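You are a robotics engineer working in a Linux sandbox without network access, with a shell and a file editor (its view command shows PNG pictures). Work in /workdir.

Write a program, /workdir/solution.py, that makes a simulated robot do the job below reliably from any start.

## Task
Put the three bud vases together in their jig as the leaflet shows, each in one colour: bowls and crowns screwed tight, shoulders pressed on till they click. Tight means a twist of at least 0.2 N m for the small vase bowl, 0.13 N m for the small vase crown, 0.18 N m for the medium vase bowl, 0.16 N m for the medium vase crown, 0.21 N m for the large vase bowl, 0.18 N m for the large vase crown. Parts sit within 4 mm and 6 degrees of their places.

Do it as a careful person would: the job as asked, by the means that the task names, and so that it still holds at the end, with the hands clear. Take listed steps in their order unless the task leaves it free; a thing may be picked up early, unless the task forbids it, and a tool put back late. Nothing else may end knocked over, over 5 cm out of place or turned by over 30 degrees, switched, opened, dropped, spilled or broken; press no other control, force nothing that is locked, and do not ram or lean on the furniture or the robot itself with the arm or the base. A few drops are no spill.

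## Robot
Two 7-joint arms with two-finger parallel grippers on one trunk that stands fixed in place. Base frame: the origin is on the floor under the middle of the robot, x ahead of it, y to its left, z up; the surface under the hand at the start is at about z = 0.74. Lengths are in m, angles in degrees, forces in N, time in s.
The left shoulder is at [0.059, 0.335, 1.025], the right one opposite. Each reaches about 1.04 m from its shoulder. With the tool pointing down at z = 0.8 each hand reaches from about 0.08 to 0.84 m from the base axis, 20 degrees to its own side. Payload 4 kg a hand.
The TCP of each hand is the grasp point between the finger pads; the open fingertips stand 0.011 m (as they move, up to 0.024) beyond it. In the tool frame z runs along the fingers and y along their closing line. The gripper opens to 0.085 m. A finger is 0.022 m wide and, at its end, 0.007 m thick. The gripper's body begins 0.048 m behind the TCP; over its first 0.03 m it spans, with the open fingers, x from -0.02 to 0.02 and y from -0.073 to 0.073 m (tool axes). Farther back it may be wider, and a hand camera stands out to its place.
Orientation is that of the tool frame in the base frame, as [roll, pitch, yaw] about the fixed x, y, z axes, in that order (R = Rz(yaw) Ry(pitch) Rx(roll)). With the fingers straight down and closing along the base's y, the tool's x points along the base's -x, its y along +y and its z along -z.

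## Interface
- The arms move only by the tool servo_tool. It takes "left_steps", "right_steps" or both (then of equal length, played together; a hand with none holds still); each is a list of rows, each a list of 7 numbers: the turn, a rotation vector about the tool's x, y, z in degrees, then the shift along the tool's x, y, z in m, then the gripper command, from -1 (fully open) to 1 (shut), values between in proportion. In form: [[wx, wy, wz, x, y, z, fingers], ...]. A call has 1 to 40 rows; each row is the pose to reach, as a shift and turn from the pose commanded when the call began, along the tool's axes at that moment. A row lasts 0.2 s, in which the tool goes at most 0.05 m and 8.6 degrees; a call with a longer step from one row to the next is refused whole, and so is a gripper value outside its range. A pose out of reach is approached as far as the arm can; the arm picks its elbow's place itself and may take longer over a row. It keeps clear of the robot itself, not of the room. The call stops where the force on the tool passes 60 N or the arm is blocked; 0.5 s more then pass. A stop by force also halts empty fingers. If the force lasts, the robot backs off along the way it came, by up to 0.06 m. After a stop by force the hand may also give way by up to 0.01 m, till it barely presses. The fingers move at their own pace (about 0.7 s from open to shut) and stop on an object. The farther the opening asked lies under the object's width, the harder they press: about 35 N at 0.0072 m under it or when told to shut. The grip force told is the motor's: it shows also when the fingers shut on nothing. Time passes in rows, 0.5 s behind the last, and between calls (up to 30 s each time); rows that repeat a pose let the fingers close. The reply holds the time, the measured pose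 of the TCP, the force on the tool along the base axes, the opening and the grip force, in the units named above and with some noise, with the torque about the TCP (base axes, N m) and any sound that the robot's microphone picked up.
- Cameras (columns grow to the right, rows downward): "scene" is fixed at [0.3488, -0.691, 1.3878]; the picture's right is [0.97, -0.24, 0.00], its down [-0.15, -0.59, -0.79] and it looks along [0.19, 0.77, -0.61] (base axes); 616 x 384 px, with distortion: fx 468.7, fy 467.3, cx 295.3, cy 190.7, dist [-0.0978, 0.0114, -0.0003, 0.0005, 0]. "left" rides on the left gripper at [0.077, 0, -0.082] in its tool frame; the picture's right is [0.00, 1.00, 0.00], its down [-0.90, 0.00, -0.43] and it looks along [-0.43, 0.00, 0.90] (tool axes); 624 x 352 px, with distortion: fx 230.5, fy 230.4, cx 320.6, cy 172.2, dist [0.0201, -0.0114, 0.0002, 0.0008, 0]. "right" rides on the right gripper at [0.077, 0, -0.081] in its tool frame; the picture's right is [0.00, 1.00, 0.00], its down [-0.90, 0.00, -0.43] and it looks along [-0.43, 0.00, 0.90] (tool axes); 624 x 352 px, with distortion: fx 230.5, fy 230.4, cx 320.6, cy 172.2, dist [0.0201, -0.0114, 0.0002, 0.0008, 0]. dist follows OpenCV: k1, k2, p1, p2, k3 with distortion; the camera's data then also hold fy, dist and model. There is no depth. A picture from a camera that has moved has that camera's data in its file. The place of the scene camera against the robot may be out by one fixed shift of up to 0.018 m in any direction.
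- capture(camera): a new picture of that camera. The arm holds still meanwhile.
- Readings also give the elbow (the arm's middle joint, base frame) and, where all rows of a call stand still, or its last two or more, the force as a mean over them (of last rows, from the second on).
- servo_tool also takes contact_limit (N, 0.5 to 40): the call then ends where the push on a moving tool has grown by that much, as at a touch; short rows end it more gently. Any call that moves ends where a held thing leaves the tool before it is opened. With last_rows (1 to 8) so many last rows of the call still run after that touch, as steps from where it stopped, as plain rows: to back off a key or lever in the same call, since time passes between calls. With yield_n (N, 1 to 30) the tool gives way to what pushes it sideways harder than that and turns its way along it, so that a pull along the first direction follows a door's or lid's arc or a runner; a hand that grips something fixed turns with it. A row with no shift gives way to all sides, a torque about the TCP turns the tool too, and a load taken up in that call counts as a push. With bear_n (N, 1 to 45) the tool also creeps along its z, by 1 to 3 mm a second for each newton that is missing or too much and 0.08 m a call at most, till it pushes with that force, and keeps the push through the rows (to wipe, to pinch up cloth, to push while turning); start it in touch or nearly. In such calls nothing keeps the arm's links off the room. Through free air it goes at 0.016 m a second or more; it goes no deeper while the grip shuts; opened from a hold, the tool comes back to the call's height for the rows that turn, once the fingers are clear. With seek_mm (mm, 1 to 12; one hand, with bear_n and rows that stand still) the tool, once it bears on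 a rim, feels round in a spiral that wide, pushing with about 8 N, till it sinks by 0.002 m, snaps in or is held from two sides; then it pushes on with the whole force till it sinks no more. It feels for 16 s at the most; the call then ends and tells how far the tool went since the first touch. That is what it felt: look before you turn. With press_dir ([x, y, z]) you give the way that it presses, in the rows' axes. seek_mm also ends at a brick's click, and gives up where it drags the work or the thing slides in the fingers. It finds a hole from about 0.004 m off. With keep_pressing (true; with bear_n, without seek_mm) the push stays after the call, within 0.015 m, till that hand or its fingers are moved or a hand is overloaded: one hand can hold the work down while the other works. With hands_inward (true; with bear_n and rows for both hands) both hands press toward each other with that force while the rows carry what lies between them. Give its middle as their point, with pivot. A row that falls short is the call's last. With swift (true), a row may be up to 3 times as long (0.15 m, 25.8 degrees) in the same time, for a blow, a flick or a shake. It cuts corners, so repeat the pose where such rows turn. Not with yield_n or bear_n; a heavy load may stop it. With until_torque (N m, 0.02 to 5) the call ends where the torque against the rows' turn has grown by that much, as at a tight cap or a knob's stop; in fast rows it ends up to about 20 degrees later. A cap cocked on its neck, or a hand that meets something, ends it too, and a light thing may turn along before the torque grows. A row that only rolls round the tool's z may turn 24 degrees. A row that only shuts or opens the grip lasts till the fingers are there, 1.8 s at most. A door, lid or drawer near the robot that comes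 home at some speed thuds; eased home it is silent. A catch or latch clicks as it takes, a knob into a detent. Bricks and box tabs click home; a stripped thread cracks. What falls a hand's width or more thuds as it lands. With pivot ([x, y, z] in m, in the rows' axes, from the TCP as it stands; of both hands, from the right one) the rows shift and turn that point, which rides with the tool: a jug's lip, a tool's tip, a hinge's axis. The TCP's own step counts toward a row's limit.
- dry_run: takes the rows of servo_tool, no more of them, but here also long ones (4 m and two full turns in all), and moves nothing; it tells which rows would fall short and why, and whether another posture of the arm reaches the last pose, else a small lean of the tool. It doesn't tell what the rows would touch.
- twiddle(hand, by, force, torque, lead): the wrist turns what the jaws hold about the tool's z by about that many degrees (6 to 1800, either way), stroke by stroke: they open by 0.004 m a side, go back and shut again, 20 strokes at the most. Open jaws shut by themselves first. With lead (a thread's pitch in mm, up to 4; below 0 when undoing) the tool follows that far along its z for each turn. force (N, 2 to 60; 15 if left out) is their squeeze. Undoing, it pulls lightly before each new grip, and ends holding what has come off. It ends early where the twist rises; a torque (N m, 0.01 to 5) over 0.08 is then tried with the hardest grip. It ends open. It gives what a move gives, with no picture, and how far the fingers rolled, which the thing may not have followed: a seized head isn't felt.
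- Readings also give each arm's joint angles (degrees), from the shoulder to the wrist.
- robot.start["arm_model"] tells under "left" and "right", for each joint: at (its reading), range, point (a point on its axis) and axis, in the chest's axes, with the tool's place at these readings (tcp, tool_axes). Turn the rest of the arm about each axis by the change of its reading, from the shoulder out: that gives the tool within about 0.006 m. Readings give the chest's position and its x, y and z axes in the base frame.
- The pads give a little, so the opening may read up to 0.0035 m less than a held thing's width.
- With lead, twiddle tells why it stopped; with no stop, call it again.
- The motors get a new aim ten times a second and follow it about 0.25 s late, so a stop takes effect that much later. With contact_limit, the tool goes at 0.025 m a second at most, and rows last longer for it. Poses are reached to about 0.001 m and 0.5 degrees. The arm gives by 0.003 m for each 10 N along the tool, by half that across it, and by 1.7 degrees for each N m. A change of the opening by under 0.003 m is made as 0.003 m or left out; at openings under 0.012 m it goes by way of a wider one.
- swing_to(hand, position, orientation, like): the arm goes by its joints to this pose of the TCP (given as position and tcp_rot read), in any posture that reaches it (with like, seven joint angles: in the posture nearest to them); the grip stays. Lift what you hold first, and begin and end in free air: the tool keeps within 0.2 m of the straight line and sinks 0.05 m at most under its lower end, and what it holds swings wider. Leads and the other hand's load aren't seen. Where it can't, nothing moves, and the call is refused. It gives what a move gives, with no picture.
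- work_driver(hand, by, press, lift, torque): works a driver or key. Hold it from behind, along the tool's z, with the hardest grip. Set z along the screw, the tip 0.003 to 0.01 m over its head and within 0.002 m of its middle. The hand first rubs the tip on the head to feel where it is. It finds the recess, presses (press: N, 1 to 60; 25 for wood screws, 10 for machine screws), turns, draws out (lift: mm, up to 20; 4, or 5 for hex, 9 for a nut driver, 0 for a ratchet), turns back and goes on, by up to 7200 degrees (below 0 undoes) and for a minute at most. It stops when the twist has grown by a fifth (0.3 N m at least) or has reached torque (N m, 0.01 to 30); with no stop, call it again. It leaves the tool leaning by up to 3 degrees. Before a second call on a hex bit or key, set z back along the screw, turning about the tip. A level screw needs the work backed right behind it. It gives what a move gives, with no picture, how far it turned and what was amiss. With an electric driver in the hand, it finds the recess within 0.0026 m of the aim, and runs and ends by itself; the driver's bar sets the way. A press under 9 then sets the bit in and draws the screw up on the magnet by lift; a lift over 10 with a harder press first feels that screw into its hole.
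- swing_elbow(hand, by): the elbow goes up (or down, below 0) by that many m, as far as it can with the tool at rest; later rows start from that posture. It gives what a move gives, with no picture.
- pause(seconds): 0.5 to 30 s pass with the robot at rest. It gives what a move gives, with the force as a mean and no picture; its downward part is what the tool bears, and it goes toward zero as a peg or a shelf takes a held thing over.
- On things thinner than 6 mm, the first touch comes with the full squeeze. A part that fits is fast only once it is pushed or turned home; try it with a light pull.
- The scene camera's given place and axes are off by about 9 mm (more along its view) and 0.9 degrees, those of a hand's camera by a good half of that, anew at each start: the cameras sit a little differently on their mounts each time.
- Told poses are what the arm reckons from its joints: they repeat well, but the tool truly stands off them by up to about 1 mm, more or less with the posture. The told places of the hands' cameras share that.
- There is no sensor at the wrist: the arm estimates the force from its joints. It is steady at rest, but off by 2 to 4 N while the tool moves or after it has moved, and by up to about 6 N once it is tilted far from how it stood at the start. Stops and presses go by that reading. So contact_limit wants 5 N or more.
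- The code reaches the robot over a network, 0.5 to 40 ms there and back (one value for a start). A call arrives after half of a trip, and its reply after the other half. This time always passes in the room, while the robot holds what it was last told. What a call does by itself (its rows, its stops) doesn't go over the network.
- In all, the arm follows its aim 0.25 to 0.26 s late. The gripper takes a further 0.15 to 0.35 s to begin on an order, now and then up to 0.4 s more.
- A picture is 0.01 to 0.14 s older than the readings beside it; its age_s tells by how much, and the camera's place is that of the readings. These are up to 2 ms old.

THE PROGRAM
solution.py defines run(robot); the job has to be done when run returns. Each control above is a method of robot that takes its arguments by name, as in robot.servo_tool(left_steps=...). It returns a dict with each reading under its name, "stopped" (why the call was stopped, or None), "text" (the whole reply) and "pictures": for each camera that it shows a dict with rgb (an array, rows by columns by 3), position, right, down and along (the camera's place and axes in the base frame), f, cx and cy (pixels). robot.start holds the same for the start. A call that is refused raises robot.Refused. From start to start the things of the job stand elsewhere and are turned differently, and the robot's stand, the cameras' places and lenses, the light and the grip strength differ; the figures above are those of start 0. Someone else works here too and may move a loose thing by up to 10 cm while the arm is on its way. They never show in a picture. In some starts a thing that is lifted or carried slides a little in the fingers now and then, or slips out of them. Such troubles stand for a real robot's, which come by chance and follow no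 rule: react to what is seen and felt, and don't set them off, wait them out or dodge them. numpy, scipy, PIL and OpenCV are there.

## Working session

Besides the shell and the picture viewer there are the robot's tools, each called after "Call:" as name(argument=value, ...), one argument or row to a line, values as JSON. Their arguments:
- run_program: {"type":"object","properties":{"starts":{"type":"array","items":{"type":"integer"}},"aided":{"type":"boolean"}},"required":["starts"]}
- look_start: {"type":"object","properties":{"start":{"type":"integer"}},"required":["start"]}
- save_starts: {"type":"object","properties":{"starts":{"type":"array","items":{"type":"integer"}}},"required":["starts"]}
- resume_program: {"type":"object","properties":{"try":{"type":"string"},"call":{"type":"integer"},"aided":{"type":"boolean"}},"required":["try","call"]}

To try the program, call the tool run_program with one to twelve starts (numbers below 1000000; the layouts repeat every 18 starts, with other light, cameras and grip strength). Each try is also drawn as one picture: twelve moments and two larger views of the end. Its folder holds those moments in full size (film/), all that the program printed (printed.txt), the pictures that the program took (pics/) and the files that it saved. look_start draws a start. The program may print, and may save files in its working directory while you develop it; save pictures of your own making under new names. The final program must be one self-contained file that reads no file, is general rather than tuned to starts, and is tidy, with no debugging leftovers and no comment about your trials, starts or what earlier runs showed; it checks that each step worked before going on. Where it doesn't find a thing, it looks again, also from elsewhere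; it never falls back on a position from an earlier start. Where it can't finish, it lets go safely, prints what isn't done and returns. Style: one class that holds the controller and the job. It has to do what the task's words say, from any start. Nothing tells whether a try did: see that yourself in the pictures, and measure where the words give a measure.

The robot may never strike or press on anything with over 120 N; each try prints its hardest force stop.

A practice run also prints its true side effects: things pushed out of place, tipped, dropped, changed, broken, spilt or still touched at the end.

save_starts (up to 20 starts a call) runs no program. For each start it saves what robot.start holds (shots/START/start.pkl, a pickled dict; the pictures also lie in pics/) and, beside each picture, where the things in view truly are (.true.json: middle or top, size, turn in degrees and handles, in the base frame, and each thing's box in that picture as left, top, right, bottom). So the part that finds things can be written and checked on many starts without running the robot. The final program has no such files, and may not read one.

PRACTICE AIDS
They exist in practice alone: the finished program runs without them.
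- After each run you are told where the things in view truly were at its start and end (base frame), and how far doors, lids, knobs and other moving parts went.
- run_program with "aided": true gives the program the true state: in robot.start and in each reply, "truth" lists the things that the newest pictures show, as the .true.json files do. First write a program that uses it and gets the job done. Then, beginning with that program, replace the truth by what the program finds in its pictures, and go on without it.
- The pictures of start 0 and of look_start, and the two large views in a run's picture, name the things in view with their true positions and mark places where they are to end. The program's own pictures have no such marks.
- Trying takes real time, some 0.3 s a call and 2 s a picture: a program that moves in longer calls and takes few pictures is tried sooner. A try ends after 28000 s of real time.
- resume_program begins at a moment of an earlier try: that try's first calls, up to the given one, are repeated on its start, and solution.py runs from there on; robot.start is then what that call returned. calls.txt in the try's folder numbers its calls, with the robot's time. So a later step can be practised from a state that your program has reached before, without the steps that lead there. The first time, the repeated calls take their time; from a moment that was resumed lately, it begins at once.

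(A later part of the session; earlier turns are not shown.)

```bash
cd /workdir && cat src/c_jig.py src/d_see.py
```

```text
    # ------------------------------------------------------------------ pictures

    def look(self, hand):
        return self.make_view(hand, self.robot.capture(camera=hand)["pictures"][hand])

    def make_view(self, hand, picture):
        """A picture with its camera, balanced so that the table is a neutral grey."""
        rgb = picture["rgb"].astype(np.float32)
        upper = rgb[:200:3, ::3].reshape(-1, 3)
        high = upper.max(1)
        grey = np.median(upper[(np.ptp(upper, axis=1) < 0.27 * high) & (high < 165)], axis=0)
        told = frame(picture["position"])
        told[:3, :3] = Rotation.from_matrix(np.c_[picture["right"], picture["down"], picture["along"]]).as_matrix()
        rgb = np.minimum(rgb / grey, 255 / grey.max()) * grey.mean()
        view = SimpleNamespace(hand=hand, rgb=rgb, grey=grey.mean(), told=told, lens=picture,
                               tool=self.tool(hand), width=self.width(hand),
                               load=[(self.load, self.tool(hand) @ self.load.held)] if self.load else [])
        self.orient(view)
        return view

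    def orient(self, view):
        """Give a view its calibrated camera, and mark the pixels that the gripper leaves free."""
        view.camera = view.told @ self.mount[view.hand]
        view.free = np.ones(view.rgb.shape[:2], np.uint8)
        for box in gripper_boxes(view.width):
            corners = self.project(view, apply(view.tool, box_points(box, 1)))
            cv2.fillConvexPoly(view.free, cv2.convexHull(np.int32(corners)), 0)
        view.free = cv2.erode(view.free, disc(4), borderValue=0)
        if self.jig:
            self.segment(view)

    @staticmethod
    def project(view, points, camera=None):
        camera = view.camera if camera is None else camera
        local = (points - camera[:3, 3]) @ camera[:3, :3]
        x, y = (local[..., i] / np.maximum(local[..., 2], 1e-3) for i in (0, 1))
        k1, k2, p1, p2, k3 = view.lens.get("dist", np.zeros(5))
        r = np.minimum(x * x + y * y, 3)
        gain = 1 + r * (k1 + r * (k2 + r * k3))
        u = x * gain + 2 * p1 * x * y + p2 * (r + 2 * np.minimum(x * x, 3))
        v = y * gain + 2 * p2 * x * y + p1 * (r + 2 * np.minimum(y * y, 3))
        return np.stack([view.lens["cx"] + view.lens["f"] * u,
                         view.lens["cy"] + view.lens.get("fy", view.lens["f"]) * v], -1)

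    # ------------------------------------------------------------------ the jig and the cameras' mounts

    @staticmethod
    def dot(size):
        return np.array([0, (1 - size) * POCKET_PITCH, POCKET_FLOOR])

    def spot_jig(self, view):
        """The jig's rough pose from one picture, or None: a wooden oblong with its three dots in a row."""
        cell = 0.003
        x, y = np.meshgrid(np.arange(0.2, 1.0, cell), np.arange(-0.6, 0.6, cell), indexing="ij")
        pixels = self.project(view, np.dstack([x, y, 0 * x + TABLE + JIG_TOP]))
        r, g, b = np.moveaxis(sample(view.rgb, pixels) + 1, 2, 0)
        seen = sample(view.free, pixels) > 0
        wood = np.float32(seen & (r > 1.15 * g) & (g > 1.1 * b) & (g - b < 1.2 * (r - g)))
        bare = np.float32(seen & (np.ptp([r, g, b], axis=0) < 0.2 * r))
        blue = np.float32(seen & (b > 1.2 * r))
        offsets = np.dstack(np.meshgrid(*[np.arange(-60, 61) * cell] * 2, indexing="ij"))
        best = (0, None)
        for yaw in range(0, 360, 4):
            local = offsets @ frame(turn=[0, 0, yaw])[:2, :2]
            beyond = (abs(local) - JIG_HALF).max(2)
            board, rim = np.float32(beyond < 0), np.float32((beyond > 0) & (beyond < 0.02))
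            end = np.float32(np.linalg.norm(local - self.dot(2)[:2], axis=2) < 0.02)
            score = sum(cv2.filter2D(image, -1, kernel, borderType=cv2.BORDER_CONSTANT) for image, kernel in (
                (wood - bare, (board - rim) / board.sum()), (blue, 0.2 * end / end.sum())))
            at = np.unravel_index(score.argmax(), score.shape)
            if score[at] > best[0]:
                best = (score[at], frame([x[at], y[at], TABLE], [0, 0, yaw]))
        return best[1] if best[0] > 0.9 else None

    def dot_edges(self, view, jig, size):
        """Pixels on the edge of one pocket's dot, with their normals; None if it is not seen whole."""
        cell, ring = 0.001, circle(36)
        offsets = np.dstack(np.meshgrid(*[np.arange(-47, 48) * cell] * 2, [0], indexing="ij")).reshape(95, 95, 3)
        centre = apply(jig, self.dot(size))
        pixels = self.project(view, centre + offsets)
        colour, seen = sample(view.rgb, pixels) + 1, sample(view.free, pixels) > 0
        if seen.mean() < 0.5:
            return None
        colour /= np.linalg.norm(colour, axis=2, keepdims=True)
        unlike = np.float32(np.linalg.norm(colour - np.median(colour[seen], axis=0), axis=2) > 0.15)
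        radius = np.linalg.norm(offsets[30:-30, 30:-30], axis=2)
        shape = np.float32(radius < DOT_RADIUS) - np.float32((radius > DOT_RADIUS) & (radius < 0.017))
        score = cv2.matchTemplate(unlike, shape, cv2.TM_CCORR) / (shape > 0).sum()
        if score.max() < 0.65:
            return None
        centre = centre + offsets[17:-17, 17:-17][np.unravel_index(score.argmax(), score.shape)]
        if not sample(view.free, self.project(view, centre + ring[None] * DOT_RADIUS)).all():
            return None
        outline = self.project(view, centre + ring * DOT_RADIUS)
        normals = self.project(view, centre + ring * DOT_RADIUS * 1.01) - outline
        normals /= np.linalg.norm(normals, axis=1, keepdims=True)
        steps = np.arange(-4.5, 4.6, 0.25)
        strips = sample(view.rgb, outline[:, None] + normals[:, None] * steps[:, None])
        change, steps = np.linalg.norm(strips[:, 8:] - strips[:, :-8], axis=2), steps[4:-4]
        weight = np.clip(change - 0.6 * change.max(1, keepdims=True), 1e-6, None)
        weight *= abs(steps - steps[change.argmax(1)][:, None]) < 1.6
        return outline + normals * ((weight * steps).sum(1) / weight.sum(1))[:, None], normals

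    def solve_mount(self, hand, views):
        """Fit the camera's mount and the jig's pose to the dots; returns whether they agree well."""
        def unpack(p):
            return frame(p[:3] * MM, p[3:6]), shifted(jig @ frame(turn=[0, 0, p[8]]), [p[6] * MM, p[7] * MM, 0])

        def misses(p):
            mount, pose = unpack(p)
            rim = circle(36) * (DOT_RADIUS + p[9] * MM)
            return np.array([((self.project(view, apply(pose, self.dot(size)) + rim, view.told @ mount) - edge)
                              * normals).sum(1) for view, size, edge, normals in found])

        loose = np.array([6, 6, 6, 0.7, 0.7, 0.7, 30, 30, 10, 0.5])
        for _ in range(2):
            jig, p = self.jig[hand], np.zeros(10)
            found = [(view, size, self.dot_edges(view, jig, size)) for view in views for size in range(3)]
            found = [(view, size, *edges) for view, size, edges in found if edges]
            if len(found) < 8:
                return False
            for scale in (3, 0.4):
                p = least_squares(lambda q: np.r_[misses(q).ravel(), q / loose], p, loss="soft_l1", f_scale=scale).x
            self.mount[hand], self.jig[hand] = unpack(p)
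            for view in views:
                self.orient(view)
        return (np.median(abs(misses(p)), axis=1) < 0.5).sum() >= 8

    def find_jig(self):
        """Find the jig roughly, from the first pictures or else from further ones."""
        def views():
            yield from [self.make_view(hand, self.robot.start["pictures"][hand]) for hand in SIDE]
            for hand, side in SIDE.items():
                self.unwind(hand)
                home = self.tool(hand)
                for x, y in ((0.45, 0.15), (0.58, 0.15), (0.45, 0.3)):
                    self.move(hand, tool_pose([x, y * side, TABLE + 0.28], 0, 15))
                    view = self.look(hand)
                    self.move(hand, home)
                    yield view

        for view in views():
            jig = self.spot_jig(view)
            if jig is not None:
                self.jig = {hand: jig for hand in SIDE}
                return
        raise RuntimeError("the jig was not found")

    def calibrate(self, hand):
        """Look at the jig from all round until the camera's mount is known; returns the views."""
        views, centre = [], self.jig[hand][:3, 3]
        for yaw, height in ((0, 0.20), (-110, 0.11), (-40, 0.16), (40, 0.11), (110, 0.17),
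                            (70, 0.20), (20, 0.13), (-20, 0.11), (-80, 0.15)):
            pose = tool_pose(centre + [0, 0, height], yaw + self.bearing(hand, centre)) @ frame([-0.02, 0, 0])
            if self.travel(hand, self.within_reach(hand, pose, 0.68)):
                views.append(self.look(hand))
                if len(views) >= 5 and self.solve_mount(hand, views):
                    return views
        raise RuntimeError(f"the {hand} camera could not be calibrated")

    # ------------------------------------------------------------------ seeing parts

    @staticmethod
    def make_part(kind, size):
        """A part as a pile of rings about its z axis, from its underside up."""
        outline = np.array(OUTLINES[kind][size]) * MM
        band = outline[BANDS[kind], 0]
        rings = [circle(36) * radius + [0, 0, height] for height, radius in [outline[0], *outline, outline[-1]]]
        if kind == "foot":
            hexagon = circle(36) * HEX_FLATS[size] / 2 / np.cos(np.radians((np.arange(36)[:, None] * 10 + 30) % 60 - 30))
            rings = [hexagon + [0, 0, MM], hexagon + [0, 0, outline[0, 0]]] + rings
        rings = np.array(rings)
        levels = (rings[1:, 0, 2] + rings[:-1, 0, 2]) / 2
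        skin = np.concatenate([np.linspace(a, b, 2 + int(np.linalg.norm(b - a, axis=1).max() / 0.003))
                               for a, b in zip(rings, rings[1:])]).reshape(-1, 3)
        return SimpleNamespace(kind=kind, size=size, name=f"{SIZES[size]} vase {kind}", rings=rings, levels=levels,
                               banded=(levels > band[0]) & (levels < band[1]), skin=skin,
                               height=rings[-1, 0, 2], radius=np.linalg.norm(skin[:, :2], axis=1).max(),
                               pose=None, held=None, width=None, joined=False)

    def draw(self, view, placed, box, fine=4):
        """How parts, given as (part, pose), would look within a box of pixels: body and band, from 0 to 1."""
        left, top, right, bottom = box
        canvas = np.zeros(((bottom - top) * fine, (right - left) * fine, 2), np.uint8)
        slices = []
        for part, pose in placed:
            pixels = (self.project(view, apply(pose, part.rings)) - [left - 0.5, top - 0.5]) * fine - 0.5
            pixels = np.int32(np.clip(pixels, -1e4, 1e4) * 8)
            eye = apply(np.linalg.inv(pose), view.camera[:3, 3])[2]
            slices += [(abs(level - eye), pixels[i:i + 2].reshape(-1, 2), 255 * int(part.banded[i]))
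                       for i, level in enumerate(part.levels)]
        for _, points, band in sorted(slices, key=lambda entry: -entry[0]):
            cv2.fillConvexPoly(canvas, cv2.convexHull(points), (255, band), shift=3)
        return np.float32(cv2.resize(canvas, (right - left, bottom - top), interpolation=cv2.INTER_AREA)) / 255

    def cover(self, view, points, grow=0):
        """The pixels within the outline of a convex thing."""
        mask = np.zeros(view.rgb.shape[:2], np.uint8)
        points = points[(points - view.camera[:3, 3]) @ view.camera[:3, 2] > 0.02]
        if len(points):
            cv2.fillConvexPoly(mask, cv2.convexHull(np.int32(self.project(view, points).round())), 1)
        return cv2.dilate(mask, disc(grow)) > 0

    def dots(self, view):
        """The pixels of the coloured dots in the pockets that are still empty."""
        mask = np.zeros(view.rgb.shape[:2], bool)
        for foot in self.parts[:3]:
            if not self.on_seat(foot):
                mask |= self.cover(view, apply(self.jig[view.hand], self.dot(foot.size) + circle(12) * 0.015))
        return mask

    def segment(self, view):
        """Mark how much of each pixel shows a part, how much a red, green or blue band, and what is bare table."""
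        r, g, b = np.moveaxis(cv2.GaussianBlur(view.rgb, (0, 0), 0.8) / view.grey, 2, 0)
        light, chroma = (r + g + b) / 3, np.ptp([r, g, b], axis=0)
        bright = min(1.55, 185 / view.grey)
        pale = cv2.morphologyEx(np.uint8((light > bright) & (chroma < 0.2 * light)), cv2.MORPH_CLOSE, disc(2))
        _, patches, stats, _ = cv2.connectedComponentsWithStats(cv2.morphologyEx(pale, cv2.MORPH_OPEN, disc(3)))
        paper = np.zeros_like(pale)
        for label in np.flatnonzero(stats[1:, cv2.CC_STAT_AREA] > 4000) + 1:
            cv2.fillConvexPoly(paper, cv2.convexHull(cv2.findNonZero(np.uint8(patches == label))), 1)
        view.clear = (view.free > 0) & (cv2.dilate(paper, disc(2)) == 0)
        view.table = view.clear & (chroma < 0.16 * light) & (light > 0.45) & (light < bright)

        jig = self.jig[view.hand]
        wood = self.cover(view, apply(jig, box_points([[-0.05, -0.175, 0], [0.05, 0.175, JIG_TOP]], 0.02)), 3)
        tabs = wood & ~self.cover(view, apply(jig, box_points([[*-JIG_HALF, 0], [*JIG_HALF, JIG_TOP]], 0.02)), 3)
        yellow = (g - b) - 1.05 * (r - g)
        brass = np.where(wood & ~(tabs & (light > 0.9)), 3.2 * yellow - 0.1 * light,
                         (r - b - 0.1 * light) * ((yellow > 0.02 * light) | (b < 0.58 * r)))
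        dyed = [np.uint8(strength > 0.1) for strength in
                (r - g - 2.2 * abs(g - b), 2.5 * np.minimum(g - r, 3 * (g - b)) - 0.1 * light, b - r - 0.15 * light)]
        colour = np.maximum(brass, chroma * cv2.dilate(np.max(dyed, axis=0), disc(1)))
        glint = np.maximum(light - 0.95 * bright, 0) * cv2.dilate(np.uint8(colour > 0.25), disc(5))
        glint *= view.free * (~wood | (b > 0.75 * r))
        strength = np.clip(np.maximum(colour, 0) + glint, 0, CAP) * (paper == 0)
        solid = cv2.morphologyEx(np.uint8(strength > FLOOR), cv2.MORPH_CLOSE, disc(2))
        solid = cv2.morphologyEx(np.uint8(ndimage.binary_fill_holes(solid)), cv2.MORPH_OPEN, disc(1))
        edge = strength / np.maximum(cv2.dilate(strength, disc(2)), 2 * FLOOR)
        view.body = np.maximum(edge * cv2.dilate(solid, disc(2)), cv2.erode(solid, disc(2)))
        view.bands = np.zeros_like(view.rgb)
        for size, hue in enumerate((r - 1.9 * g + 0.9 * b, g - r, b - r)):
            low, high = cv2.erode(hue, disc(2)), cv2.dilate(hue, disc(2))
            view.bands[..., size] = np.maximum((hue - low) / (high - low + 0.02) * cv2.dilate(dyed[size], disc(2)),
                                               cv2.erode(dyed[size], disc(1))) * view.body

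    def window(self, view, placed, others):
        """What a view shows about these parts, with a weight that leaves out what hides or crowds them."""
        points = np.concatenate([apply(pose, part.skin[::5]) for part, pose in placed])
        depth = (points - view.camera[:3, 3]) @ view.camera[:3, 2]
        if depth.min() < 0.03:
            return None
        pixels, scale = self.project(view, points), view.lens["f"] / depth.mean()
        margin = int(0.007 * scale) + 2
        low = np.maximum(np.int32(pixels.min(0)) - margin, 0)
        high = np.minimum(np.int32(pixels.max(0)) + margin + 1, view.body.shape[::-1])
        if (high - low).min() < 2 * margin:
            return None
        box, cut = (*low, *high), np.s_[low[1]:high[1], low[0]:high[0]]
        shape = np.uint8(self.draw(view, placed, box, 1)[..., 0])
        weight = view.clear[cut] & (cv2.dilate(shape, disc(margin)) > 0)
        near = [(part, part.pose) for part in others
                if np.linalg.norm(part.pose[:2, 3] - points[0, :2]) < 0.2
                and (part.pose[:3, 3] - view.camera[:3, 3]) @ view.camera[:3, 2] > 0.05]
        near += [entry for entry in view.load if entry[0] is not placed[0][0]]
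        weight &= cv2.dilate(self.draw(view, near, box, 1)[..., 0], disc(3)) == 0
        weight &= ~self.dots(view)[cut]
        seen = (weight * shape).sum() / max(cv2.contourArea(cv2.convexHull(np.float32(pixels))), 1)
        if seen < 0.25:
            return None
        return SimpleNamespace(view=view, box=box, scale=scale, seen=seen, weight=np.float32(weight)[..., None],
                               body=view.body[cut], bands=view.bands[cut])

    def fit(self, placed, views, loose, others=(), axes=None, blurs=(2.5, 0.8)):
        """Move parts of one colour, as one piece, until they cover what the views show of them.

        loose tells how far they may shift (mm) along the axes and turn (degrees) about them.  Returns the
        motion and the likeness, which is 1 at best and None where no view shows the parts.
        """
        loose = np.array(loose, float)
        free, size = np.flatnonzero(loose), placed[0][0].size
        pivot = frame(np.mean([middle(part, pose) for part, pose in placed], axis=0))
        pivot[:3, :3] = np.eye(3) if axes is None else axes[:3, :3]

        def motion(p):
            return pivot @ frame(p[:3] * MM, p[3:]) @ np.linalg.inv(pivot)

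        def moved(p):
            return [(part, motion(p) @ pose) for part, pose in placed]

        def misses(p, blur):
            layers = [(self.draw(w.view, moved(p), w.box, 4 if w.scale < 1000 else 2)
                       - np.dstack([w.body, w.bands[..., size]])) * w.weight for w in windows]
            return np.concatenate([cv2.GaussianBlur(layer, (0, 0), max(blur * MM * w.scale, 0.8)).ravel()
                                   for layer, w in zip(layers, windows)])

        p = np.zeros(6)
        for blur in blurs:
            windows = [w for w in (self.window(view, moved(p), others) for view in views) if w]
            if not windows:
                return np.eye(4), None
            for _ in range(7 * bool(len(free))):
                miss = misses(p, blur)
                nudges = np.diag([0.4] * 3 + [1.5] * 3)[free] * blur
                slopes = np.array([(misses(p + nudge, blur) - misses(p - nudge, blur)) / (2 * nudge.sum())
                                   for nudge in nudges])
                stiff = np.diag(STIFF / loose[free] ** 2)
                step = np.linalg.solve(slopes @ slopes.T + stiff, -slopes @ miss - stiff @ p[free])
                p[free] += step
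                if (abs(step) < 0.2 * nudges.sum(1)).all():
                    break
        wrong = area = 0
        for w in windows:
            model = self.draw(w.view, moved(p), w.box, 2)
            bands = model[..., 1:] * (np.arange(3) == size)
            wrong += (abs(np.dstack([model[..., 0] - w.body, bands - w.bands])) * w.weight).sum()
            area += (model[..., :1] * w.weight).sum()
        return motion(p), 1 - wrong / max(area, 1)
```

```bash
cd /workdir && cat src/e_find.py src/f_plan.py
```

```text
    # ------------------------------------------------------------------ finding parts

    def nearest(self, views, point, count=4):
        """The closest views that show a point."""
        views = [view for view in views if (point - view.camera[:3, 3]) @ view.camera[:3, 2] > 0.05
                 and sample(np.uint8(view.clear), self.project(view, point[None, None])).all()]
        return sorted(views, key=lambda view: np.linalg.norm(view.camera[:3, 3] - point))[:count]

    def refit(self, part, pose, views, blurs=(2.5, 0.8)):
        """Slide and turn a resting part to where the views show it; returns its pose and the likeness."""
        turns = part.kind == "foot" or 5 < tilt_of(pose) < 175
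        motion, likeness = self.fit([(part, pose)], views, [10, 10, 0, 0, 0, 20 * turns], self.known(part), blurs=blurs)
        return motion @ pose, likeness

    def strays(self, views):
        """The middles of the lumps of brass that the views agree on and that no known part explains."""
        centre = self.jig["left"][:3, 3]
        points = centre + np.r_[box_points([[-0.34, -0.62, 0.006], [0.5, 0.62, 0.012]], 0.006),
                                box_points([[-0.34, -0.62, 0.02], [0.5, 0.62, 0.032]], 0.006),
                                box_points([[-0.05, -0.15, 0.04], [0.05, 0.15, 0.2]], 0.006)]
        votes = np.zeros(len(points))
        for view in views:
            box = (0, 0, *view.body.shape[::-1])
            placed = [(part, part.pose) for part in self.known()
                      if (part.pose[:3, 3] - view.camera[:3, 3]) @ view.camera[:3, 2] > 0.05]
            clear = view.clear & ~self.dots(view) & (cv2.dilate(self.draw(view, placed, box, 1)[..., 0], disc(3)) == 0)
            verdict = np.pad(clear * np.where(cv2.dilate(view.body, disc(1)) > 0.4, 1, -99), 1)
            column, row = np.int32(np.clip(self.project(view, points) + 1.5, 0, np.add(box[2:], 1))).T
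            depth = (points - view.camera[:3, 3]) @ view.camera[:3, 2]
            votes += verdict[row, column] * ((depth > 0.05) & (depth < 0.6))
            points, votes = points[votes >= 0], votes[votes >= 0]
        points, lumps = points[votes >= 2], []
        density = np.zeros(MAP_SHAPE, np.float32)
        np.add.at(density, cells(points), 1)
        density = cv2.GaussianBlur(density, (0, 0), 2)[cells(points)]
        while len(points) and density.max() > 0.2 and len(lumps) < 40:
            distance = np.linalg.norm(points[:, :2] - points[density.argmax(), :2], axis=1)
            lumps.append(points[distance < 0.025].mean(0))
            points, density = points[distance > 0.032], density[distance > 0.032]
        return lumps

    def identify(self, lump, views, tumbled):
        """Which missing part, and in which pose, best explains a lump: (likeness, part, pose)."""
        def best(guesses):
            rated = [(self.fit([guess], views[:2], [0] * 6, self.known(), blurs=(1,))[1] or -9, *guess)
                     for guess in guesses]
            return [guess for _, *guess in sorted(rated, key=lambda entry: -entry[0])[:5]]

        views, results = self.nearest(views, lump), []
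        for part, pose in best((part, frame([*lump[:2], TABLE], [0, 0, yaw])) for part in self.missing()
                               for yaw in ((0, 30) if part.kind == "foot" else (0,))):
            pose, likeness = self.refit(part, pose, views, (5, 2.5, 0.8))
            results.append((likeness or 0, part, pose))
        if tumbled:
            turns = [(0, 0), (180, 0), *product((60, 90, 120), range(0, 360, 30))]
            for part, pose in best((part, frame(lump, [0, 0, yaw]) @ frame(turn=[0, tilt, 0])
                                    @ frame([0, 0, -part.height / 2])) for part in self.missing() for tilt, yaw in turns):
                loose = [15, 15, 15, 40, 40, 20 * (part.kind == "foot")]
                pose = self.fit([(part, pose)], views, loose, self.known(), pose, (6, 3, 1))[0] @ pose
                pose, likeness = self.refit(part, self.at_rest(part, pose), views, (0.8,))
                results.append(((likeness or 0) - 0.04, part, pose))
        return max(results, key=lambda result: result[0])

    @staticmethod
    def at_rest(part, pose):
        """A fitted pose, made true where the part evidently stands on an end or touches the table."""
        centre, yaw, tilt = middle(part, pose), heading(pose[:3, 0]), tilt_of(pose)
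        if tilt < 12 or tilt > 168:
            over = 180 * (tilt > 90 and part.kind != "stem")
            pose = frame(centre, [0, 0, yaw]) @ frame(turn=[over, 0, 0]) @ frame([0, 0, -part.height / 2])
        gap = min(apply(pose, part.skin)[:, 2].min(), pose[2, 3]) - TABLE
        return shifted(pose, [0, 0, -gap]) if gap < 0.005 else pose

    def recognise(self, views):
        """Check the loose parts against the views, and find the missing ones among the stray brass."""
        for part in self.known():
            close = [view for view in self.nearest(views, middle(part, part.pose))
                     if np.linalg.norm(view.camera[:3, 3] - part.pose[:3, 3]) < 0.42]
            if not part.joined and len(close) >= 2:
                pose, likeness = self.refit(part, part.pose, close)
                if likeness is not None:
                    part.pose = pose if likeness > 0.6 else None
        for tumbled, least in ((False, 0.8), (False, 0.76), (True, 0.72), (True, 0.56)):
            for lump in self.strays(views)[:4 + 3 * len(self.missing())] if self.missing() else []:
                if self.missing() and not self.taken(lump, 0.8):
                    likeness, part, pose = self.identify(lump, views, tumbled)
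                    if likeness > least and not self.taken(middle(part, pose), 0.8):
                        part.pose = pose
        self.map_bench(views)

    def taken(self, point, share):
        """Whether a point lies well within a known part."""
        return any(np.linalg.norm(point - middle(part, part.pose)) < share * part.radius + 0.008 for part in self.known())

    def missing(self):
        return [part for part in self.parts if part.pose is None]

    def lose(self, part, why):
        """Forget where a part is; returns the error that tells why."""
        self.trail, part.pose = np.r_[part.pose[:2, 3], TABLE + 0.015], None
        return RuntimeError(f"the {part.name} {why}")

    def map_bench(self, views):
        """Learn where the table is bare, where the wall is, and where something tall may stand."""
        spots = np.dstack([*(np.indices(MAP_SHAPE) * CELL + MAP_CORNER[:, None, None]), np.full(MAP_SHAPE, TABLE)])
        for view in views:
            share, way = cv2.blur(np.float32(view.table), (7, 7)), spots - view.camera[:3, 3]
            vote = np.float32(share > 0.95) - (share < 0.6) * cv2.erode(np.uint8(view.clear & (view.body < 0.1)), disc(6))
            near = (way @ view.camera[:3, 2] > 0.1) & (np.linalg.norm(way, axis=2) < 0.6)
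            self.bench += sample(vote, self.project(view, spots)) * near
        self.bench[self.relief(0.012, walls=False) > TABLE + MM] = 99
        ground = ndimage.binary_fill_holes(cv2.morphologyEx(np.uint8(self.bench > 0.5), cv2.MORPH_CLOSE, disc(3)))
        labels = ndimage.label(ground)[0]
        ground = labels == labels[cells(self.jig["left"][:3, 3])]
        self.wall = max(self.wall, spots[0, ground.sum(0) > 0.4 * ground.sum(0).max(), 1].max())
        if not self.missing():
            beyond = np.maximum.accumulate(~ground & (spots[..., 0] > self.jig["left"][0, 3]), 0)
            self.blocked = cv2.dilate(np.uint8(beyond), disc(2)) > 0

    def sweep(self, hand, turn=0):
        """Views of this hand's half of the bench."""
        views = []
        for x, y, pitch in ((-0.17, 0.1, 15), (-0.02, 0.12, 15), (0.13, 0.1, 40),
                            (0.13, 0.36, 40), (-0.02, 0.36, 15), (-0.17, 0.36, 15)):
            place = self.jig[hand][:3, 3] + [x, y * SIDE[hand], 0.2]
            place[1] = min(place[1], self.wall - 0.16)
            for lean in (pitch, pitch - 15):
                if self.travel(hand, self.within_reach(hand, tool_pose(place, turn * SIDE[hand], lean))):
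                    views.append(self.look(hand))
                    self.map_bench(views[-1:])
                    break
        return views

    def inspect(self, point, distance):
        """Up to three views of a point, from different sides."""
        hand = min(SIDE, key=lambda hand: self.stretch(hand, tool_pose(point, 0)) - 0.05 * (hand == self.busy))
        views, self.opening[hand] = [], OPEN
        for yaw, pitch in ((-115, -10), (0, -10), (115, -10), (0, 20), (-60, 30), (60, 30), (0, 50), (-30, 50), (30, 50)):
            pose = tool_pose(point, yaw + self.bearing(hand, point), pitch) @ frame([0, 0, -distance])
            pose = self.within_reach(hand, pose)
            sight = apply(np.linalg.inv(pose), point) - EYE
            if (len(views) < 3 and sight @ [-0.43, 0, 0.9] > 0.87 * np.linalg.norm(sight)
                    and self.rise(self.relief(0.024), apply(pose, gripper_points(OPEN))) < 0.1
                    and self.travel(hand, pose)):
                views.append(self.look(hand))
        return views

    def search(self):
        """Find the missing parts: about their last place first, then all over the bench, twice."""
        if self.missing() and self.trail is not None:
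            self.recognise(self.inspect(self.trail, 0.17))
        for turn in (0, 25):
            if self.missing():
                views = self.sweep("left", turn) + self.sweep("right", turn)
                self.recognise(views)
                for lump in self.strays(views)[:4]:
                    if self.missing():
                        self.recognise(self.inspect(lump, 0.12))
        if self.missing():
            raise RuntimeError("not found: " + ", ".join(part.name for part in self.missing()))

    def survey(self):
        """Calibrate both cameras, find all parts and map the bench."""
        self.find_jig()
        for hand in SIDE:
            self.unwind(hand)
            self.square_up(hand)
        self.busy, views = "right", []
        for hand in SIDE:
            own = self.calibrate(hand) + self.sweep(hand)
            self.solve_mount(hand, own)
            views += own
        self.bench[:] = 0
        self.recognise(views)
        self.search()
        places = np.array([part.pose[:2, 3] for part in self.parts])
        self.field = (places.min(0), places.max(0))

    # ------------------------------------------------------------------ planning

    def vase(self, part):
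        """The parts that belong beneath this one, from the foot up."""
        return self.parts[part.size:3 * KINDS.index(part.kind):3]

    def seat(self, part, hand="left"):
        """The pose at which a part belongs."""
        if part.kind == "foot":
            return self.jig[hand] @ frame(self.dot(part.size), [0, 0, 30])
        below = self.vase(part)[-1]
        return below.pose @ frame([0, 0, STEPS[below.kind][part.size] * MM])

    def on_seat(self, part):
        return (part.pose is not None and part is not self.load and tilt_of(part.pose) < 1
                and (abs(part.pose[:3, 3] - self.seat(part)[:3, 3]) < [0.004, 0.004, 0.004]).all())

    def seated_tool(self, hand, part, held, yaw):
        """The tool's pose, at about this yaw, that brings a held part onto its seat."""
        seat, grip = self.seat(part, hand), np.linalg.inv(held)
        turn = wrap(yaw - yaw_of(seat @ grip))
        return seat @ frame(turn=[0, 0, 60 * round(turn / 60) if part.kind == "foot" else turn]) @ grip

    @staticmethod
    def lowest(pose, points):
        return apply(pose, points)[:, 2].min()

    def hold(self, part, yaw, pitch, turn):
        """A grip on a part from this side, with which it can be set down after pitching by turn; or None."""
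        pads = [(GRIP_DEPTH[part.kind], 0), *product((8, 5, 3), (0, 4, -4, 7, -7))]
        for heights, (depth, across) in product(GRIPS[part.kind], pads):
            height = heights[part.size] * MM
            tool = tool_pose(apply(part.pose, [0, 0, height]), yaw, pitch)
            breadth = 2 * abs(apply(np.linalg.inv(tool) @ part.pose, part.skin)[:, 1])
            width = round(breadth[abs(part.skin[:, 2] - height) < 0.003].max(), 3)
            tool = tool @ frame([across * MM, 0, depth * MM - tip_reach(width)])
            held, turned = np.linalg.inv(tool) @ part.pose, tool @ frame(turn=[0, turn, 0])
            skin, boxes = apply(held, part.skin), np.sort(gripper_boxes(width + 0.002), 1)
            bottom = self.lowest(tool, gripper_points(width))
            if (bottom > TABLE + 0.002 and self.lowest(turned, gripper_points(width)) > self.lowest(turned, skin) - 0.003
                    and not ((skin > boxes[:, :1]) & (skin < boxes[:, 1:])).all(2).any()):
                passed = breadth[apply(part.pose, part.skin)[:, 2] > bottom].max()
                return SimpleNamespace(tool=tool, held=held, width=width, opening=round(np.clip(passed + 0.016, 0.03, OPEN), 3))
        return None

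    def grasps(self, part, options):
        """The grasps that the arms can make, best first, from options of (cost, hand, yaw, pitch, turn)."""
        skip = [part] + (self.vase(part) if self.on_seat(part) else [])
        reliefs = [(cost, self.relief(margin, skip=skip)) for cost, margin in ((0, 0.02), (0.8, 0.012), (2.5, 0.004))]
        queue, holds, tried = [], {}, set()
        for index, (cost, hand, yaw, pitch, _) in enumerate(options):
            stretch = self.stretch(hand, tool_pose(middle(part, part.pose) + [0, 0, 0.09], yaw, pitch))
            if stretch < 0.735:
                cost += abs(wrap(yaw - self.bearing(hand, part.pose[:3, 3]))) / 150 + max(stretch - 0.67, 0) * 40
                queue += [(cost + 0.3 * (hand != self.busy) + extra, index, relief) for extra, relief in reliefs]
        for _, index, relief in sorted(queue, key=lambda entry: entry[0]):
            _, hand, yaw, pitch, turn = options[index]
            if index not in holds:
                holds[index] = self.hold(part, yaw, pitch, turn)
            plan = holds[index]
            if plan and index not in tried and self.rise(relief, apply(plan.tool, gripper_points(plan.opening))) <= 0:
                tried.add(index)
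                plan.hand, plan.pitch, plan.above = hand, pitch + turn, shifted(plan.tool, [0, 0, 0.09])
                plan.angles = self.follow(hand, self.between(hand, [self.tool(hand), plan.above, plan.tool, plan.above]))
                if plan.angles is not None:
                    yield plan

    def joiners(self, part):
        """The hands that reach a part's seat well."""
        above = tool_pose(self.seat(part)[:3, 3] + [0, 0, 0.09], 0)
        stretches = {hand: self.stretch(hand, above) for hand in SIDE}
        return [hand for hand in SIDE if stretches[hand] <= max(0.7, min(stretches.values()))]

    def plan_joining(self, part):
        """A way to take an upright part from straight above and bring it to its seat, or None."""
        if tilt_of(part.pose) > 1:
            return None
        yaws = sorted(range(-90, 91, 15), key=abs)
        options = [(0, hand, yaw + self.bearing(hand, part.pose[:3, 3]), 0, 0) for hand in self.joiners(part)
                   for yaw in range(-30 if self.on_seat(part) else -140, 141, 10)]
        reliefs = [self.relief(margin, skip=[part, *self.vase(part)]) for margin in (0.012, 0.004)]
        for plan in self.grasps(part, options):
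            if self.on_seat(part):
                return plan
            for relief, plan.yaw in product(reliefs, yaws):
                goal = self.seated_tool(plan.hand, part, plan.held, plan.yaw)
                above, twist = shifted(goal, [0, 0, 0.06]), frame(turn=[0, 0, START_TURN * (part.kind in TIGHT)])
                way = [plan.above, above @ frame([-ASIDE, 0, 0]), above, goal, goal @ twist]
                if (abs(wrap(yaw_of(goal) - self.bearing(plan.hand, goal[:3, 3])) - turn_of(twist)[2]) < 150
                        and self.rise(relief, apply(goal, gripper_points(plan.opening))) <= 0
                        and self.follow(plan.hand, self.between(plan.hand, way), plan.angles) is not None):
                    return plan
        return None

    def spots(self, part, hands):
        """Free places on the table for a part, first those close by where one of these hands takes it with ease."""
        room = ndimage.distance_transform_edt(self.relief(0, skip=[part]) <= TABLE) * CELL
        spots = box_points([[*self.field[0], TABLE], [*self.field[1], TABLE]], 0.02)
        awkward = np.min([np.maximum(abs(np.linalg.norm((spots - self.shoulder[hand])[:, :2], axis=1) - 0.5) - 0.12, 0)
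                          + np.maximum(0.3 - np.linalg.norm((spots - self.rest_pose(OTHER[hand])[:3, 3])[:, :2], axis=1), 0)
                          for hand in hands], 0) + np.maximum(spots[:, 1] + 0.25 - self.wall, 0)
        room = room[cells(spots)] - part.radius
        cost = np.linalg.norm((spots - part.pose[:3, 3])[:, :2], axis=1) + 20 * awkward + 8 * np.maximum(0.05 - room, 0)
        return [spots[i] for i in np.argsort(cost) if room[i] > 0.015 and awkward[i] < 0.03]

    def plan_putting(self, part, plan, spots):
        """Add to a plan the tool's pose that sets the held part down at one of these spots; returns whether it could."""
        hand, relief, tries = plan.hand, self.relief(0.012, skip=[part]), 0
        skin, points = apply(plan.held, part.skin), gripper_points(plan.opening)
        for spot in spots:
            goals = []
            for yaw in sorted(range(-120, 121, 20), key=abs):
                goal = tool_pose([0, 0, 0], yaw + self.bearing(hand, spot), plan.pitch)
                bottom = min(self.lowest(goal, skin), self.lowest(goal, gripper_points(plan.width)) - 0.002)
                goals.append(shifted(goal, spot - [*middle(part, goal @ plan.held)[:2], bottom]))
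            for goal in goals:
                above = shifted(goal, [0, 0, 0.09])
                if (0.38 < self.stretch(hand, above) < 0.69 and self.rise(relief, apply(goal, points)) <= 0
                        and np.linalg.norm((spot - self.rest_pose(OTHER[hand])[:3, 3])[:2]) > 0.24):
                    if self.follow(hand, self.between(hand, [plan.above, above, goal]), plan.angles) is not None:
                        plan.goal = goal
                        return True
                    tries += 1
            if tries > 30:
                break
        return False

    def plan_moving(self, part, hands):
        """A way to set a part down, as upright as can be, where one of these hands takes it with ease; or None."""
        tilt, lean, options = tilt_of(part.pose), heading(part.pose[:3, 2]), []
        for hand in SIDE:
            around = self.bearing(hand, part.pose[:3, 3]) + np.arange(-140, 141, 10)
            sides = [(lean, 1), (lean + 180, -1)] if 1 < tilt < 179 else product(around, (1, -1) if tilt > 90 else (0,))
            for (yaw, sign), pitch in product(sides, range(PITCHES[0], PITCHES[1] + 1, 5)):
                room = abs(PITCHES[sign > 0] - pitch)
                for turn in {min(tilt, room), min(max(tilt - 15, 0), room), 0} if sign else (0,):
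                    left = tilt - turn
                    cost = min((left / 12) ** 2, 9) + max(left - 90, 0) / 3 + (abs(pitch) + abs(pitch + sign * turn)) / 25
                    options.append((cost, hand, yaw, pitch, sign * turn))
        spots = self.spots(part, hands)
        return next((plan for plan in islice(self.grasps(part, options), 40) if self.plan_putting(part, plan, spots)), None)
```

```bash
cd /workdir && cat src/g_handle.py src/h_join.py src/i_job.py; cat devlog.py mkdev.py
```

```text
    # ------------------------------------------------------------------ taking and setting down

    def confirm(self, part, view):
        """Measure a part's place from close by; returns how far that is from where it was thought to be."""
        if self.on_seat(part):
            return np.zeros(3)
        before, (pose, likeness) = middle(part, part.pose), self.refit(part, part.pose, [view])
        if likeness is None and not self.opening[view.hand]:
            return np.zeros(3)
        if (likeness or 0) < 0.55:
            raise self.lose(part, "is not where it was")
        part.pose = pose
        return middle(part, pose) - before

    def pick(self, part, plan):
        """Take a part as planned; returns False if it has moved so far that a new plan is due."""
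        hand, tool = plan.hand, plan.tool
        self.opening[hand] = plan.opening
        if not self.travel(hand, tool):
            raise RuntimeError(f"there is no way to the {part.name}")
        shift = self.confirm(part, self.look(hand))
        if np.linalg.norm(shift) > 0.005:
            return False
        tool = shifted(tool, shift)
        self.move(hand, shifted(tool, [0, 0, self.tool(hand)[2, 3] - tool[2, 3]]))
        if self.lower(hand, tool, 9, 0.005):
            raise self.lose(part, "is not where it was, or something is in the way")
        shift = self.confirm(part, self.look(hand))
        if np.linalg.norm(shift) > 0.005:
            return False
        self.settle(hand, shifted(tool, shift))
        self.grip(hand, 0)
        if not -0.006 < self.width(hand) - plan.width < 0.004 or self.width(hand) < plan.width / 2:
            self.grip(hand, plan.opening)
            raise self.lose(part, "is not between the fingers")
        self.confirm(part, self.look(hand))
        part.held, part.width, self.load = np.linalg.inv(self.tool(hand)) @ part.pose, plan.width, part
        return True

    def release(self, hand):
        part, self.load = self.load, None
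        part.pose = self.tool(hand) @ part.held
        self.grip(hand, max(part.width + 0.016, 0.03))

    def put(self, part, plan):
        """Set the held part down on the table."""
        if not self.travel(plan.hand, plan.goal):
            raise RuntimeError(f"there is no way to set the {part.name} down")
        self.lower(plan.hand, shifted(plan.goal, [0, 0, -0.003]), 6, 0.002)
        self.release(plan.hand)
        part.pose = self.at_rest(part, part.pose)
        if tilt_of(part.pose) > 1:
            self.grip(plan.hand, OPEN)
            self.lose(part, "is still to be righted")

    def let_go(self):
        """After a setback: set down what is held, or open the empty fingers a little."""
        hand, part = self.busy, self.load
        if part:
            tool = self.tool(hand)
            part.pose = tool @ part.held
            plan = SimpleNamespace(hand=hand, held=part.held, width=part.width, opening=round(min(part.width + 0.016, OPEN), 3),
                                   pitch=pitch_of(tool), above=tool, angles=self.angles(hand))
            if not self.plan_putting(part, plan, self.spots(part, [hand])):
                raise RuntimeError(f"there is no place for the {part.name}")
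            self.put(part, plan)
        elif hand and not self.opening[hand]:
            self.grip(hand, self.width(hand) + 0.012)

    # ------------------------------------------------------------------ joining

    def check_grip(self, view):
        """Make sure that the held part still sits in the fingers as it did."""
        part, pose = view.load[0]
        loose = [3, 1, 0, 0, 0, 8 * (part.kind == "foot")]
        motion, likeness = self.fit([(part, pose)], [view], loose, self.known(), view.tool)
        if likeness is not None and (np.linalg.norm((motion @ pose - pose)[:3, 3]) > 0.006):
            raise RuntimeError(f"the {part.name} has slid in the fingers")

    def measure(self, parts, views):
        """Measure where the joined parts of one vase stand; returns the likeness."""
        placed = [(part, part.pose) for part in parts]
        motion, likeness = self.fit(placed, views, [3, 3, 0, 0, 0, 0], self.known(*parts))
        for part in parts:
            part.pose = motion @ part.pose
        return likeness

    def gap(self, hand, part):
        """How far the held part is above its seat."""
        return (self.tool(hand) @ part.held - self.seat(part, hand))[2, 3]

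    def offer(self, part, plan):
        """Bring the held part over its seat and lower it until it rests there."""
        hand, vase = plan.hand, self.vase(part)
        top = max([below.pose[2, 3] + below.height for below in vase] + [TABLE + JIG_TOP])
        clear = top - self.seat(part, hand)[2, 3]

        def over(height):
            return shifted(self.seated_tool(hand, part, part.held, plan.yaw), [0, 0, height])

        if not self.travel(hand, over(clear + 0.016) @ frame([-ASIDE, 0, 0])):
            raise RuntimeError(f"there is no way to the seat of the {part.name}")
        views = [self.look(hand)]
        self.check_grip(views[-1])
        self.move(hand, over(clear + 0.016), step=0.02)
        views.append(self.look(hand))
        self.check_grip(views[-1])
        if vase:
            self.measure(vase, views)
        self.settle(hand, over(clear + 0.004))
        self.lower(hand, over(-0.004), 6, 0.002)
        resting = TRAVEL[part.kind] * MM
        if self.gap(hand, part) > resting + 0.0015:
            self.servo(hand, [self.tool(hand)] * 4, bear_n=10, seek_mm=3)
        if not -0.004 < self.gap(hand, part) - resting < 0.002:
            raise RuntimeError(f"the {part.name} does not go into its place")

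    def press(self, hand, part):
        """Push the held shoulder down until it clicks."""
        for force in (26, 34, 42):
            self.servo(hand, [self.tool(hand)] * 8, bear_n=force)
            if "snap" in self.reading["text"]:
                return self.release(hand)
        raise RuntimeError(f"the {part.name} does not click")

    def screw(self, hand, part):
        """Start the held part on its thread, and turn it until it is tight."""
        start = self.tool(hand)
        self.servo(hand, [start @ frame(turn=[0, 0, turn]) for turn in np.linspace(0, START_TURN, 14)], bear_n=5)
        part.pose, self.load = self.tool(hand) @ part.held, None
        self.opening[hand] = min(part.width + 0.012, OPEN)
        for _ in range(2):
            self.reading = self.robot.twiddle(hand=hand, by=1260, lead=1.0, torque=TIGHT[part.kind][part.size] + 0.17)
            if re.search("twist at the wrist rose|turns too hard", self.reading["text"]):
                return self.grip(hand, self.opening[hand])
            if "hold nothing" in self.reading["text"]:
                break
        raise self.lose(part, "does not get tight")

    def check_joint(self, hand, part):
        """Look whether the part that was just let go sits on its seat."""
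        part.pose = self.at_seat(hand, part)
        self.opening[hand] = OPEN if part.kind == "crown" else self.opening[hand]
        tool = self.tool(hand)
        self.travel(hand, tool_pose(part.pose[:3, 3] + [0, 0, part.height + 0.05], yaw_of(tool)) @ frame([0.01, 0, 0]))
        view = self.look(hand)
        self.measure([*self.vase(part), part], [view])
        likeness = self.fit([(part, part.pose)], [view], [0] * 6, self.known(part, *self.vase(part)), blurs=(1,))[1]
        if (likeness or 0) < 0.3:
            raise self.lose(part, "does not sit on its seat")

    def at_seat(self, hand, part):
        return self.seat(part, hand)

    def join(self, part, plan):
        hand = plan.hand
        if hasattr(plan, "yaw"):
            self.offer(part, plan)
        if part.kind in TIGHT:
            self.screw(hand, part)
        elif part.kind == "shoulder":
            self.press(hand, part)
        else:
            self.release(hand)
        self.check_joint(hand, part)
        part.joined = True

    # ------------------------------------------------------------------ the job

    def advance(self, part):
        """Take the next step toward joining a part: join it, or else make it or its surroundings fit for that."""
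        self.search()
        plan = self.plan_joining(part)
        if plan:
            if self.pick(part, plan):
                self.join(part, plan)
            return
        if tilt_of(part.pose) > 1:
            rough, centre, part.pose = part.pose, middle(part, part.pose), None
            self.recognise(self.inspect(centre, 0.1))
            part.pose = rough if part.pose is None else part.pose
            if tilt_of(part.pose) < 1:
                return
        plan = self.plan_moving(part, self.joiners(part))
        if not plan:
            self.recognise(self.inspect(middle(part, part.pose), 0.12))
            self.search()
            plan = self.plan_moving(part, self.joiners(part))
        if not plan:
            raise RuntimeError(f"the {part.name} cannot be taken")
        if self.pick(part, plan):
            self.put(part, plan)

    def install(self, part):
        for _ in range(ATTEMPTS):
            try:
                self.let_go()
                self.advance(part)
            except (RuntimeError, self.robot.Refused) as trouble:
                print(f"setback: {trouble}")
            if part.joined:
                print(f"joined the {part.name}")
                return self.square_up(self.busy)
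        raise RuntimeError(f"gave up on the {part.name}")

    def run(self):
        try:
            self.survey()
            for part in self.parts:
                self.install(part)
        except (RuntimeError, self.robot.Refused) as trouble:
            print(f"stopped: {trouble}")
        try:
            self.let_go()
            self.park()
        except (RuntimeError, self.robot.Refused) as trouble:
            print(f"the hand is not at its rest: {trouble}")
        undone = [part.name for part in self.parts if not part.joined]
        print("not joined: " + ", ".join(undone) if undone else "all three vases are put together")


def run(robot):
    VaseAssembler(robot).run()
"""Development only: the assembler with a log that compares its beliefs with the truth (when aided)."""
import time, traceback, numpy as np, dev
def make(V):
    globals().update({k:v for k,v in vars(V).items() if not k.startswith('__')})
    def sh(p): return p.name.replace(' vase','')
    def r(x,n=1): return np.round(np.asarray(x,float),n).tolist()
    def extra(rep): return [l[:230] for l in rep['text'].split('\n') if not l.startswith(('left_','right_','chest','time_s','left joints','right joints','stops so far','hardest'))]
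    class L(V.VaseAssembler):
        def log(s,*a): print('%6.1f #%d'%(s.reading['time_s'],s.robot.n),*a,flush=True)
        def err(s,part,pose):
            t=s.robot.truth.get(part.name)
            if not t: return ''
            e='err%s tilt %s'%(r((middle(part,pose)-t['centre'])*1000),t.get('tilt'))
            if part.kind=='foot': e+=' dyaw %.1f'%((heading(pose[:3,0])-t['yaw']+30)%60-30)
            return e
        def fit(s,placed,*a,**k):
            s.last=super().fit(placed,*a,**k); return s.last
        def recognise(s,views):
            t=time.time(); m=s.missing(); old=[p.pose for p in s.parts]; super().recognise(views)
            s.log('recognise',len(views),'views %.0fs'%(time.time()-t),'missing',[sh(p) for p in s.missing()],'moved',[sh(p) for p,o in zip(s.parts,old) if o is not None and p.pose is not None and np.linalg.norm(o[:3,3]-p.pose[:3,3])>.004])
            if len(m)<5:
                for p in m:
                    if p.pose is not None: s.log('   found',sh(p),r(p.pose[:3,3],3),'tilt %.0f'%tilt_of(p.pose),s.err(p,p.pose))
            else: s.log('   jig',r(s.jig['left'][:2,3],4),r(s.jig['right'][:2,3],4),'wall %.3f'%s.wall,'tilted',[sh(p) for p in s.known() if tilt_of(p.pose)>1])
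        def confirm(s,part,view):
            s.last=(None,None)
            try: d=super().confirm(part,view)
            except RuntimeError: s.log('   confirm LOST',s.last[1]); raise
            s.log('   confirm %.2f'%(s.last[1] or 0),r(d[:2]*1000),s.err(part,part.pose),'w %.4f'%view.width); return d
        def pick(s,part,plan):
            s.log('PICK',sh(part),plan.hand,r(plan.tool[:3,3],3),'yaw %.0f pitch %.0f->%.0f'%(wrap(yaw_of(plan.tool)),pitch_of(plan.tool),plan.pitch),'w',plan.width,'to',r(plan.goal[:2,3],2) if hasattr(plan,'goal') else 'seat')
            return super().pick(part,plan)
        def check_grip(s,view):
            part,pose=view.load[0]
            try: super().check_grip(view)
            finally:
                m,l=s.last; d=np.linalg.inv(view.tool)@m@view.tool
                s.log('   grip %.2f'%(l or 0),'shift',r(view.tool[:3,:3].T@(m@pose-pose)[:3,3]*1000),'turn',r(turn_of(d)),s.err(part,pose))
        def measure(s,parts,views):
            o=parts[-1].pose; l=super().measure(parts,views); s.log('   measure %.2f'%(l or 0),r((parts[-1].pose-o)[:2,3]*1000),s.err(parts[-1],parts[-1].pose)); return l
        def servo(s,hand,poses,**o):
            part=s.load
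            try: return super().servo(hand,poses,**o)
            finally:
                e=extra(s.reading); near=part is not None and np.linalg.norm((s.tool(hand)@part.held-s.seat(part,hand))[:2,3])<.01
                if (o and (near or e)) or e: s.log('   servo',o,'gap %.1f'%(s.gap(hand,part)*1000) if near else '','F',s.reading[hand+'_force'],e)
                if hand=='left': s.tight=min(getattr(s,'tight',1),s.wall-s.reading['left_elbow'][1])
        def screw(s,hand,part):
            try: return super().screw(hand,part)
            finally:
                for t in s.robot.twiddles: s.log('   twiddle',t['time_s'],extra(t))
                s.robot.twiddles.clear()
        def check_joint(s,hand,part):
            try: super().check_joint(hand,part)
            finally: s.log('   joint %.2f'%(s.last[1] or 0))
        def square_up(s,hand):
            q=s.angles(hand); super().square_up(hand)
            if (q!=s.angles(hand)).any(): s.log('   square_up',hand,r(q,0),r(s.angles(hand),0),extra(s.reading))
    return L
def main(robot,V):
    robot=dev.Recorder(robot); t=time.time(); A=make(V)(robot)
    try: A.run()
    except Exception: traceback.print_exc(); print(traceback.format_exc())
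    A.log('END real %.0fs cpu %.0fs elbow-wall %.3f'%(time.time()-t,time.process_time(),getattr(A,'tight',1)),{k:(v[0],round(v[1])) for k,v in robot.spent.items()})
"""solution.py = the program plus (dev only) a log that goes to log.txt"""
import sys
exec(open('build.py').read())
s=open('vase.py').read()
if 'final' not in sys.argv:
    s=s[:s.index('def run(robot):')]+'''def run(robot):
    import sys, contextlib; sys.path.insert(0, '/workdir'); import devlog
    with open('log.txt', 'w') as f, contextlib.redirect_stdout(f):
        devlog.main(robot, SimpleNamespace(**globals()))
    print(''.join(l for l in open('log.txt') if l.startswith(('stopped', 'not joined', 'all three')) or 'END' in l or 'Error' in l))
'''
open('solution.py','w').write(s)
```

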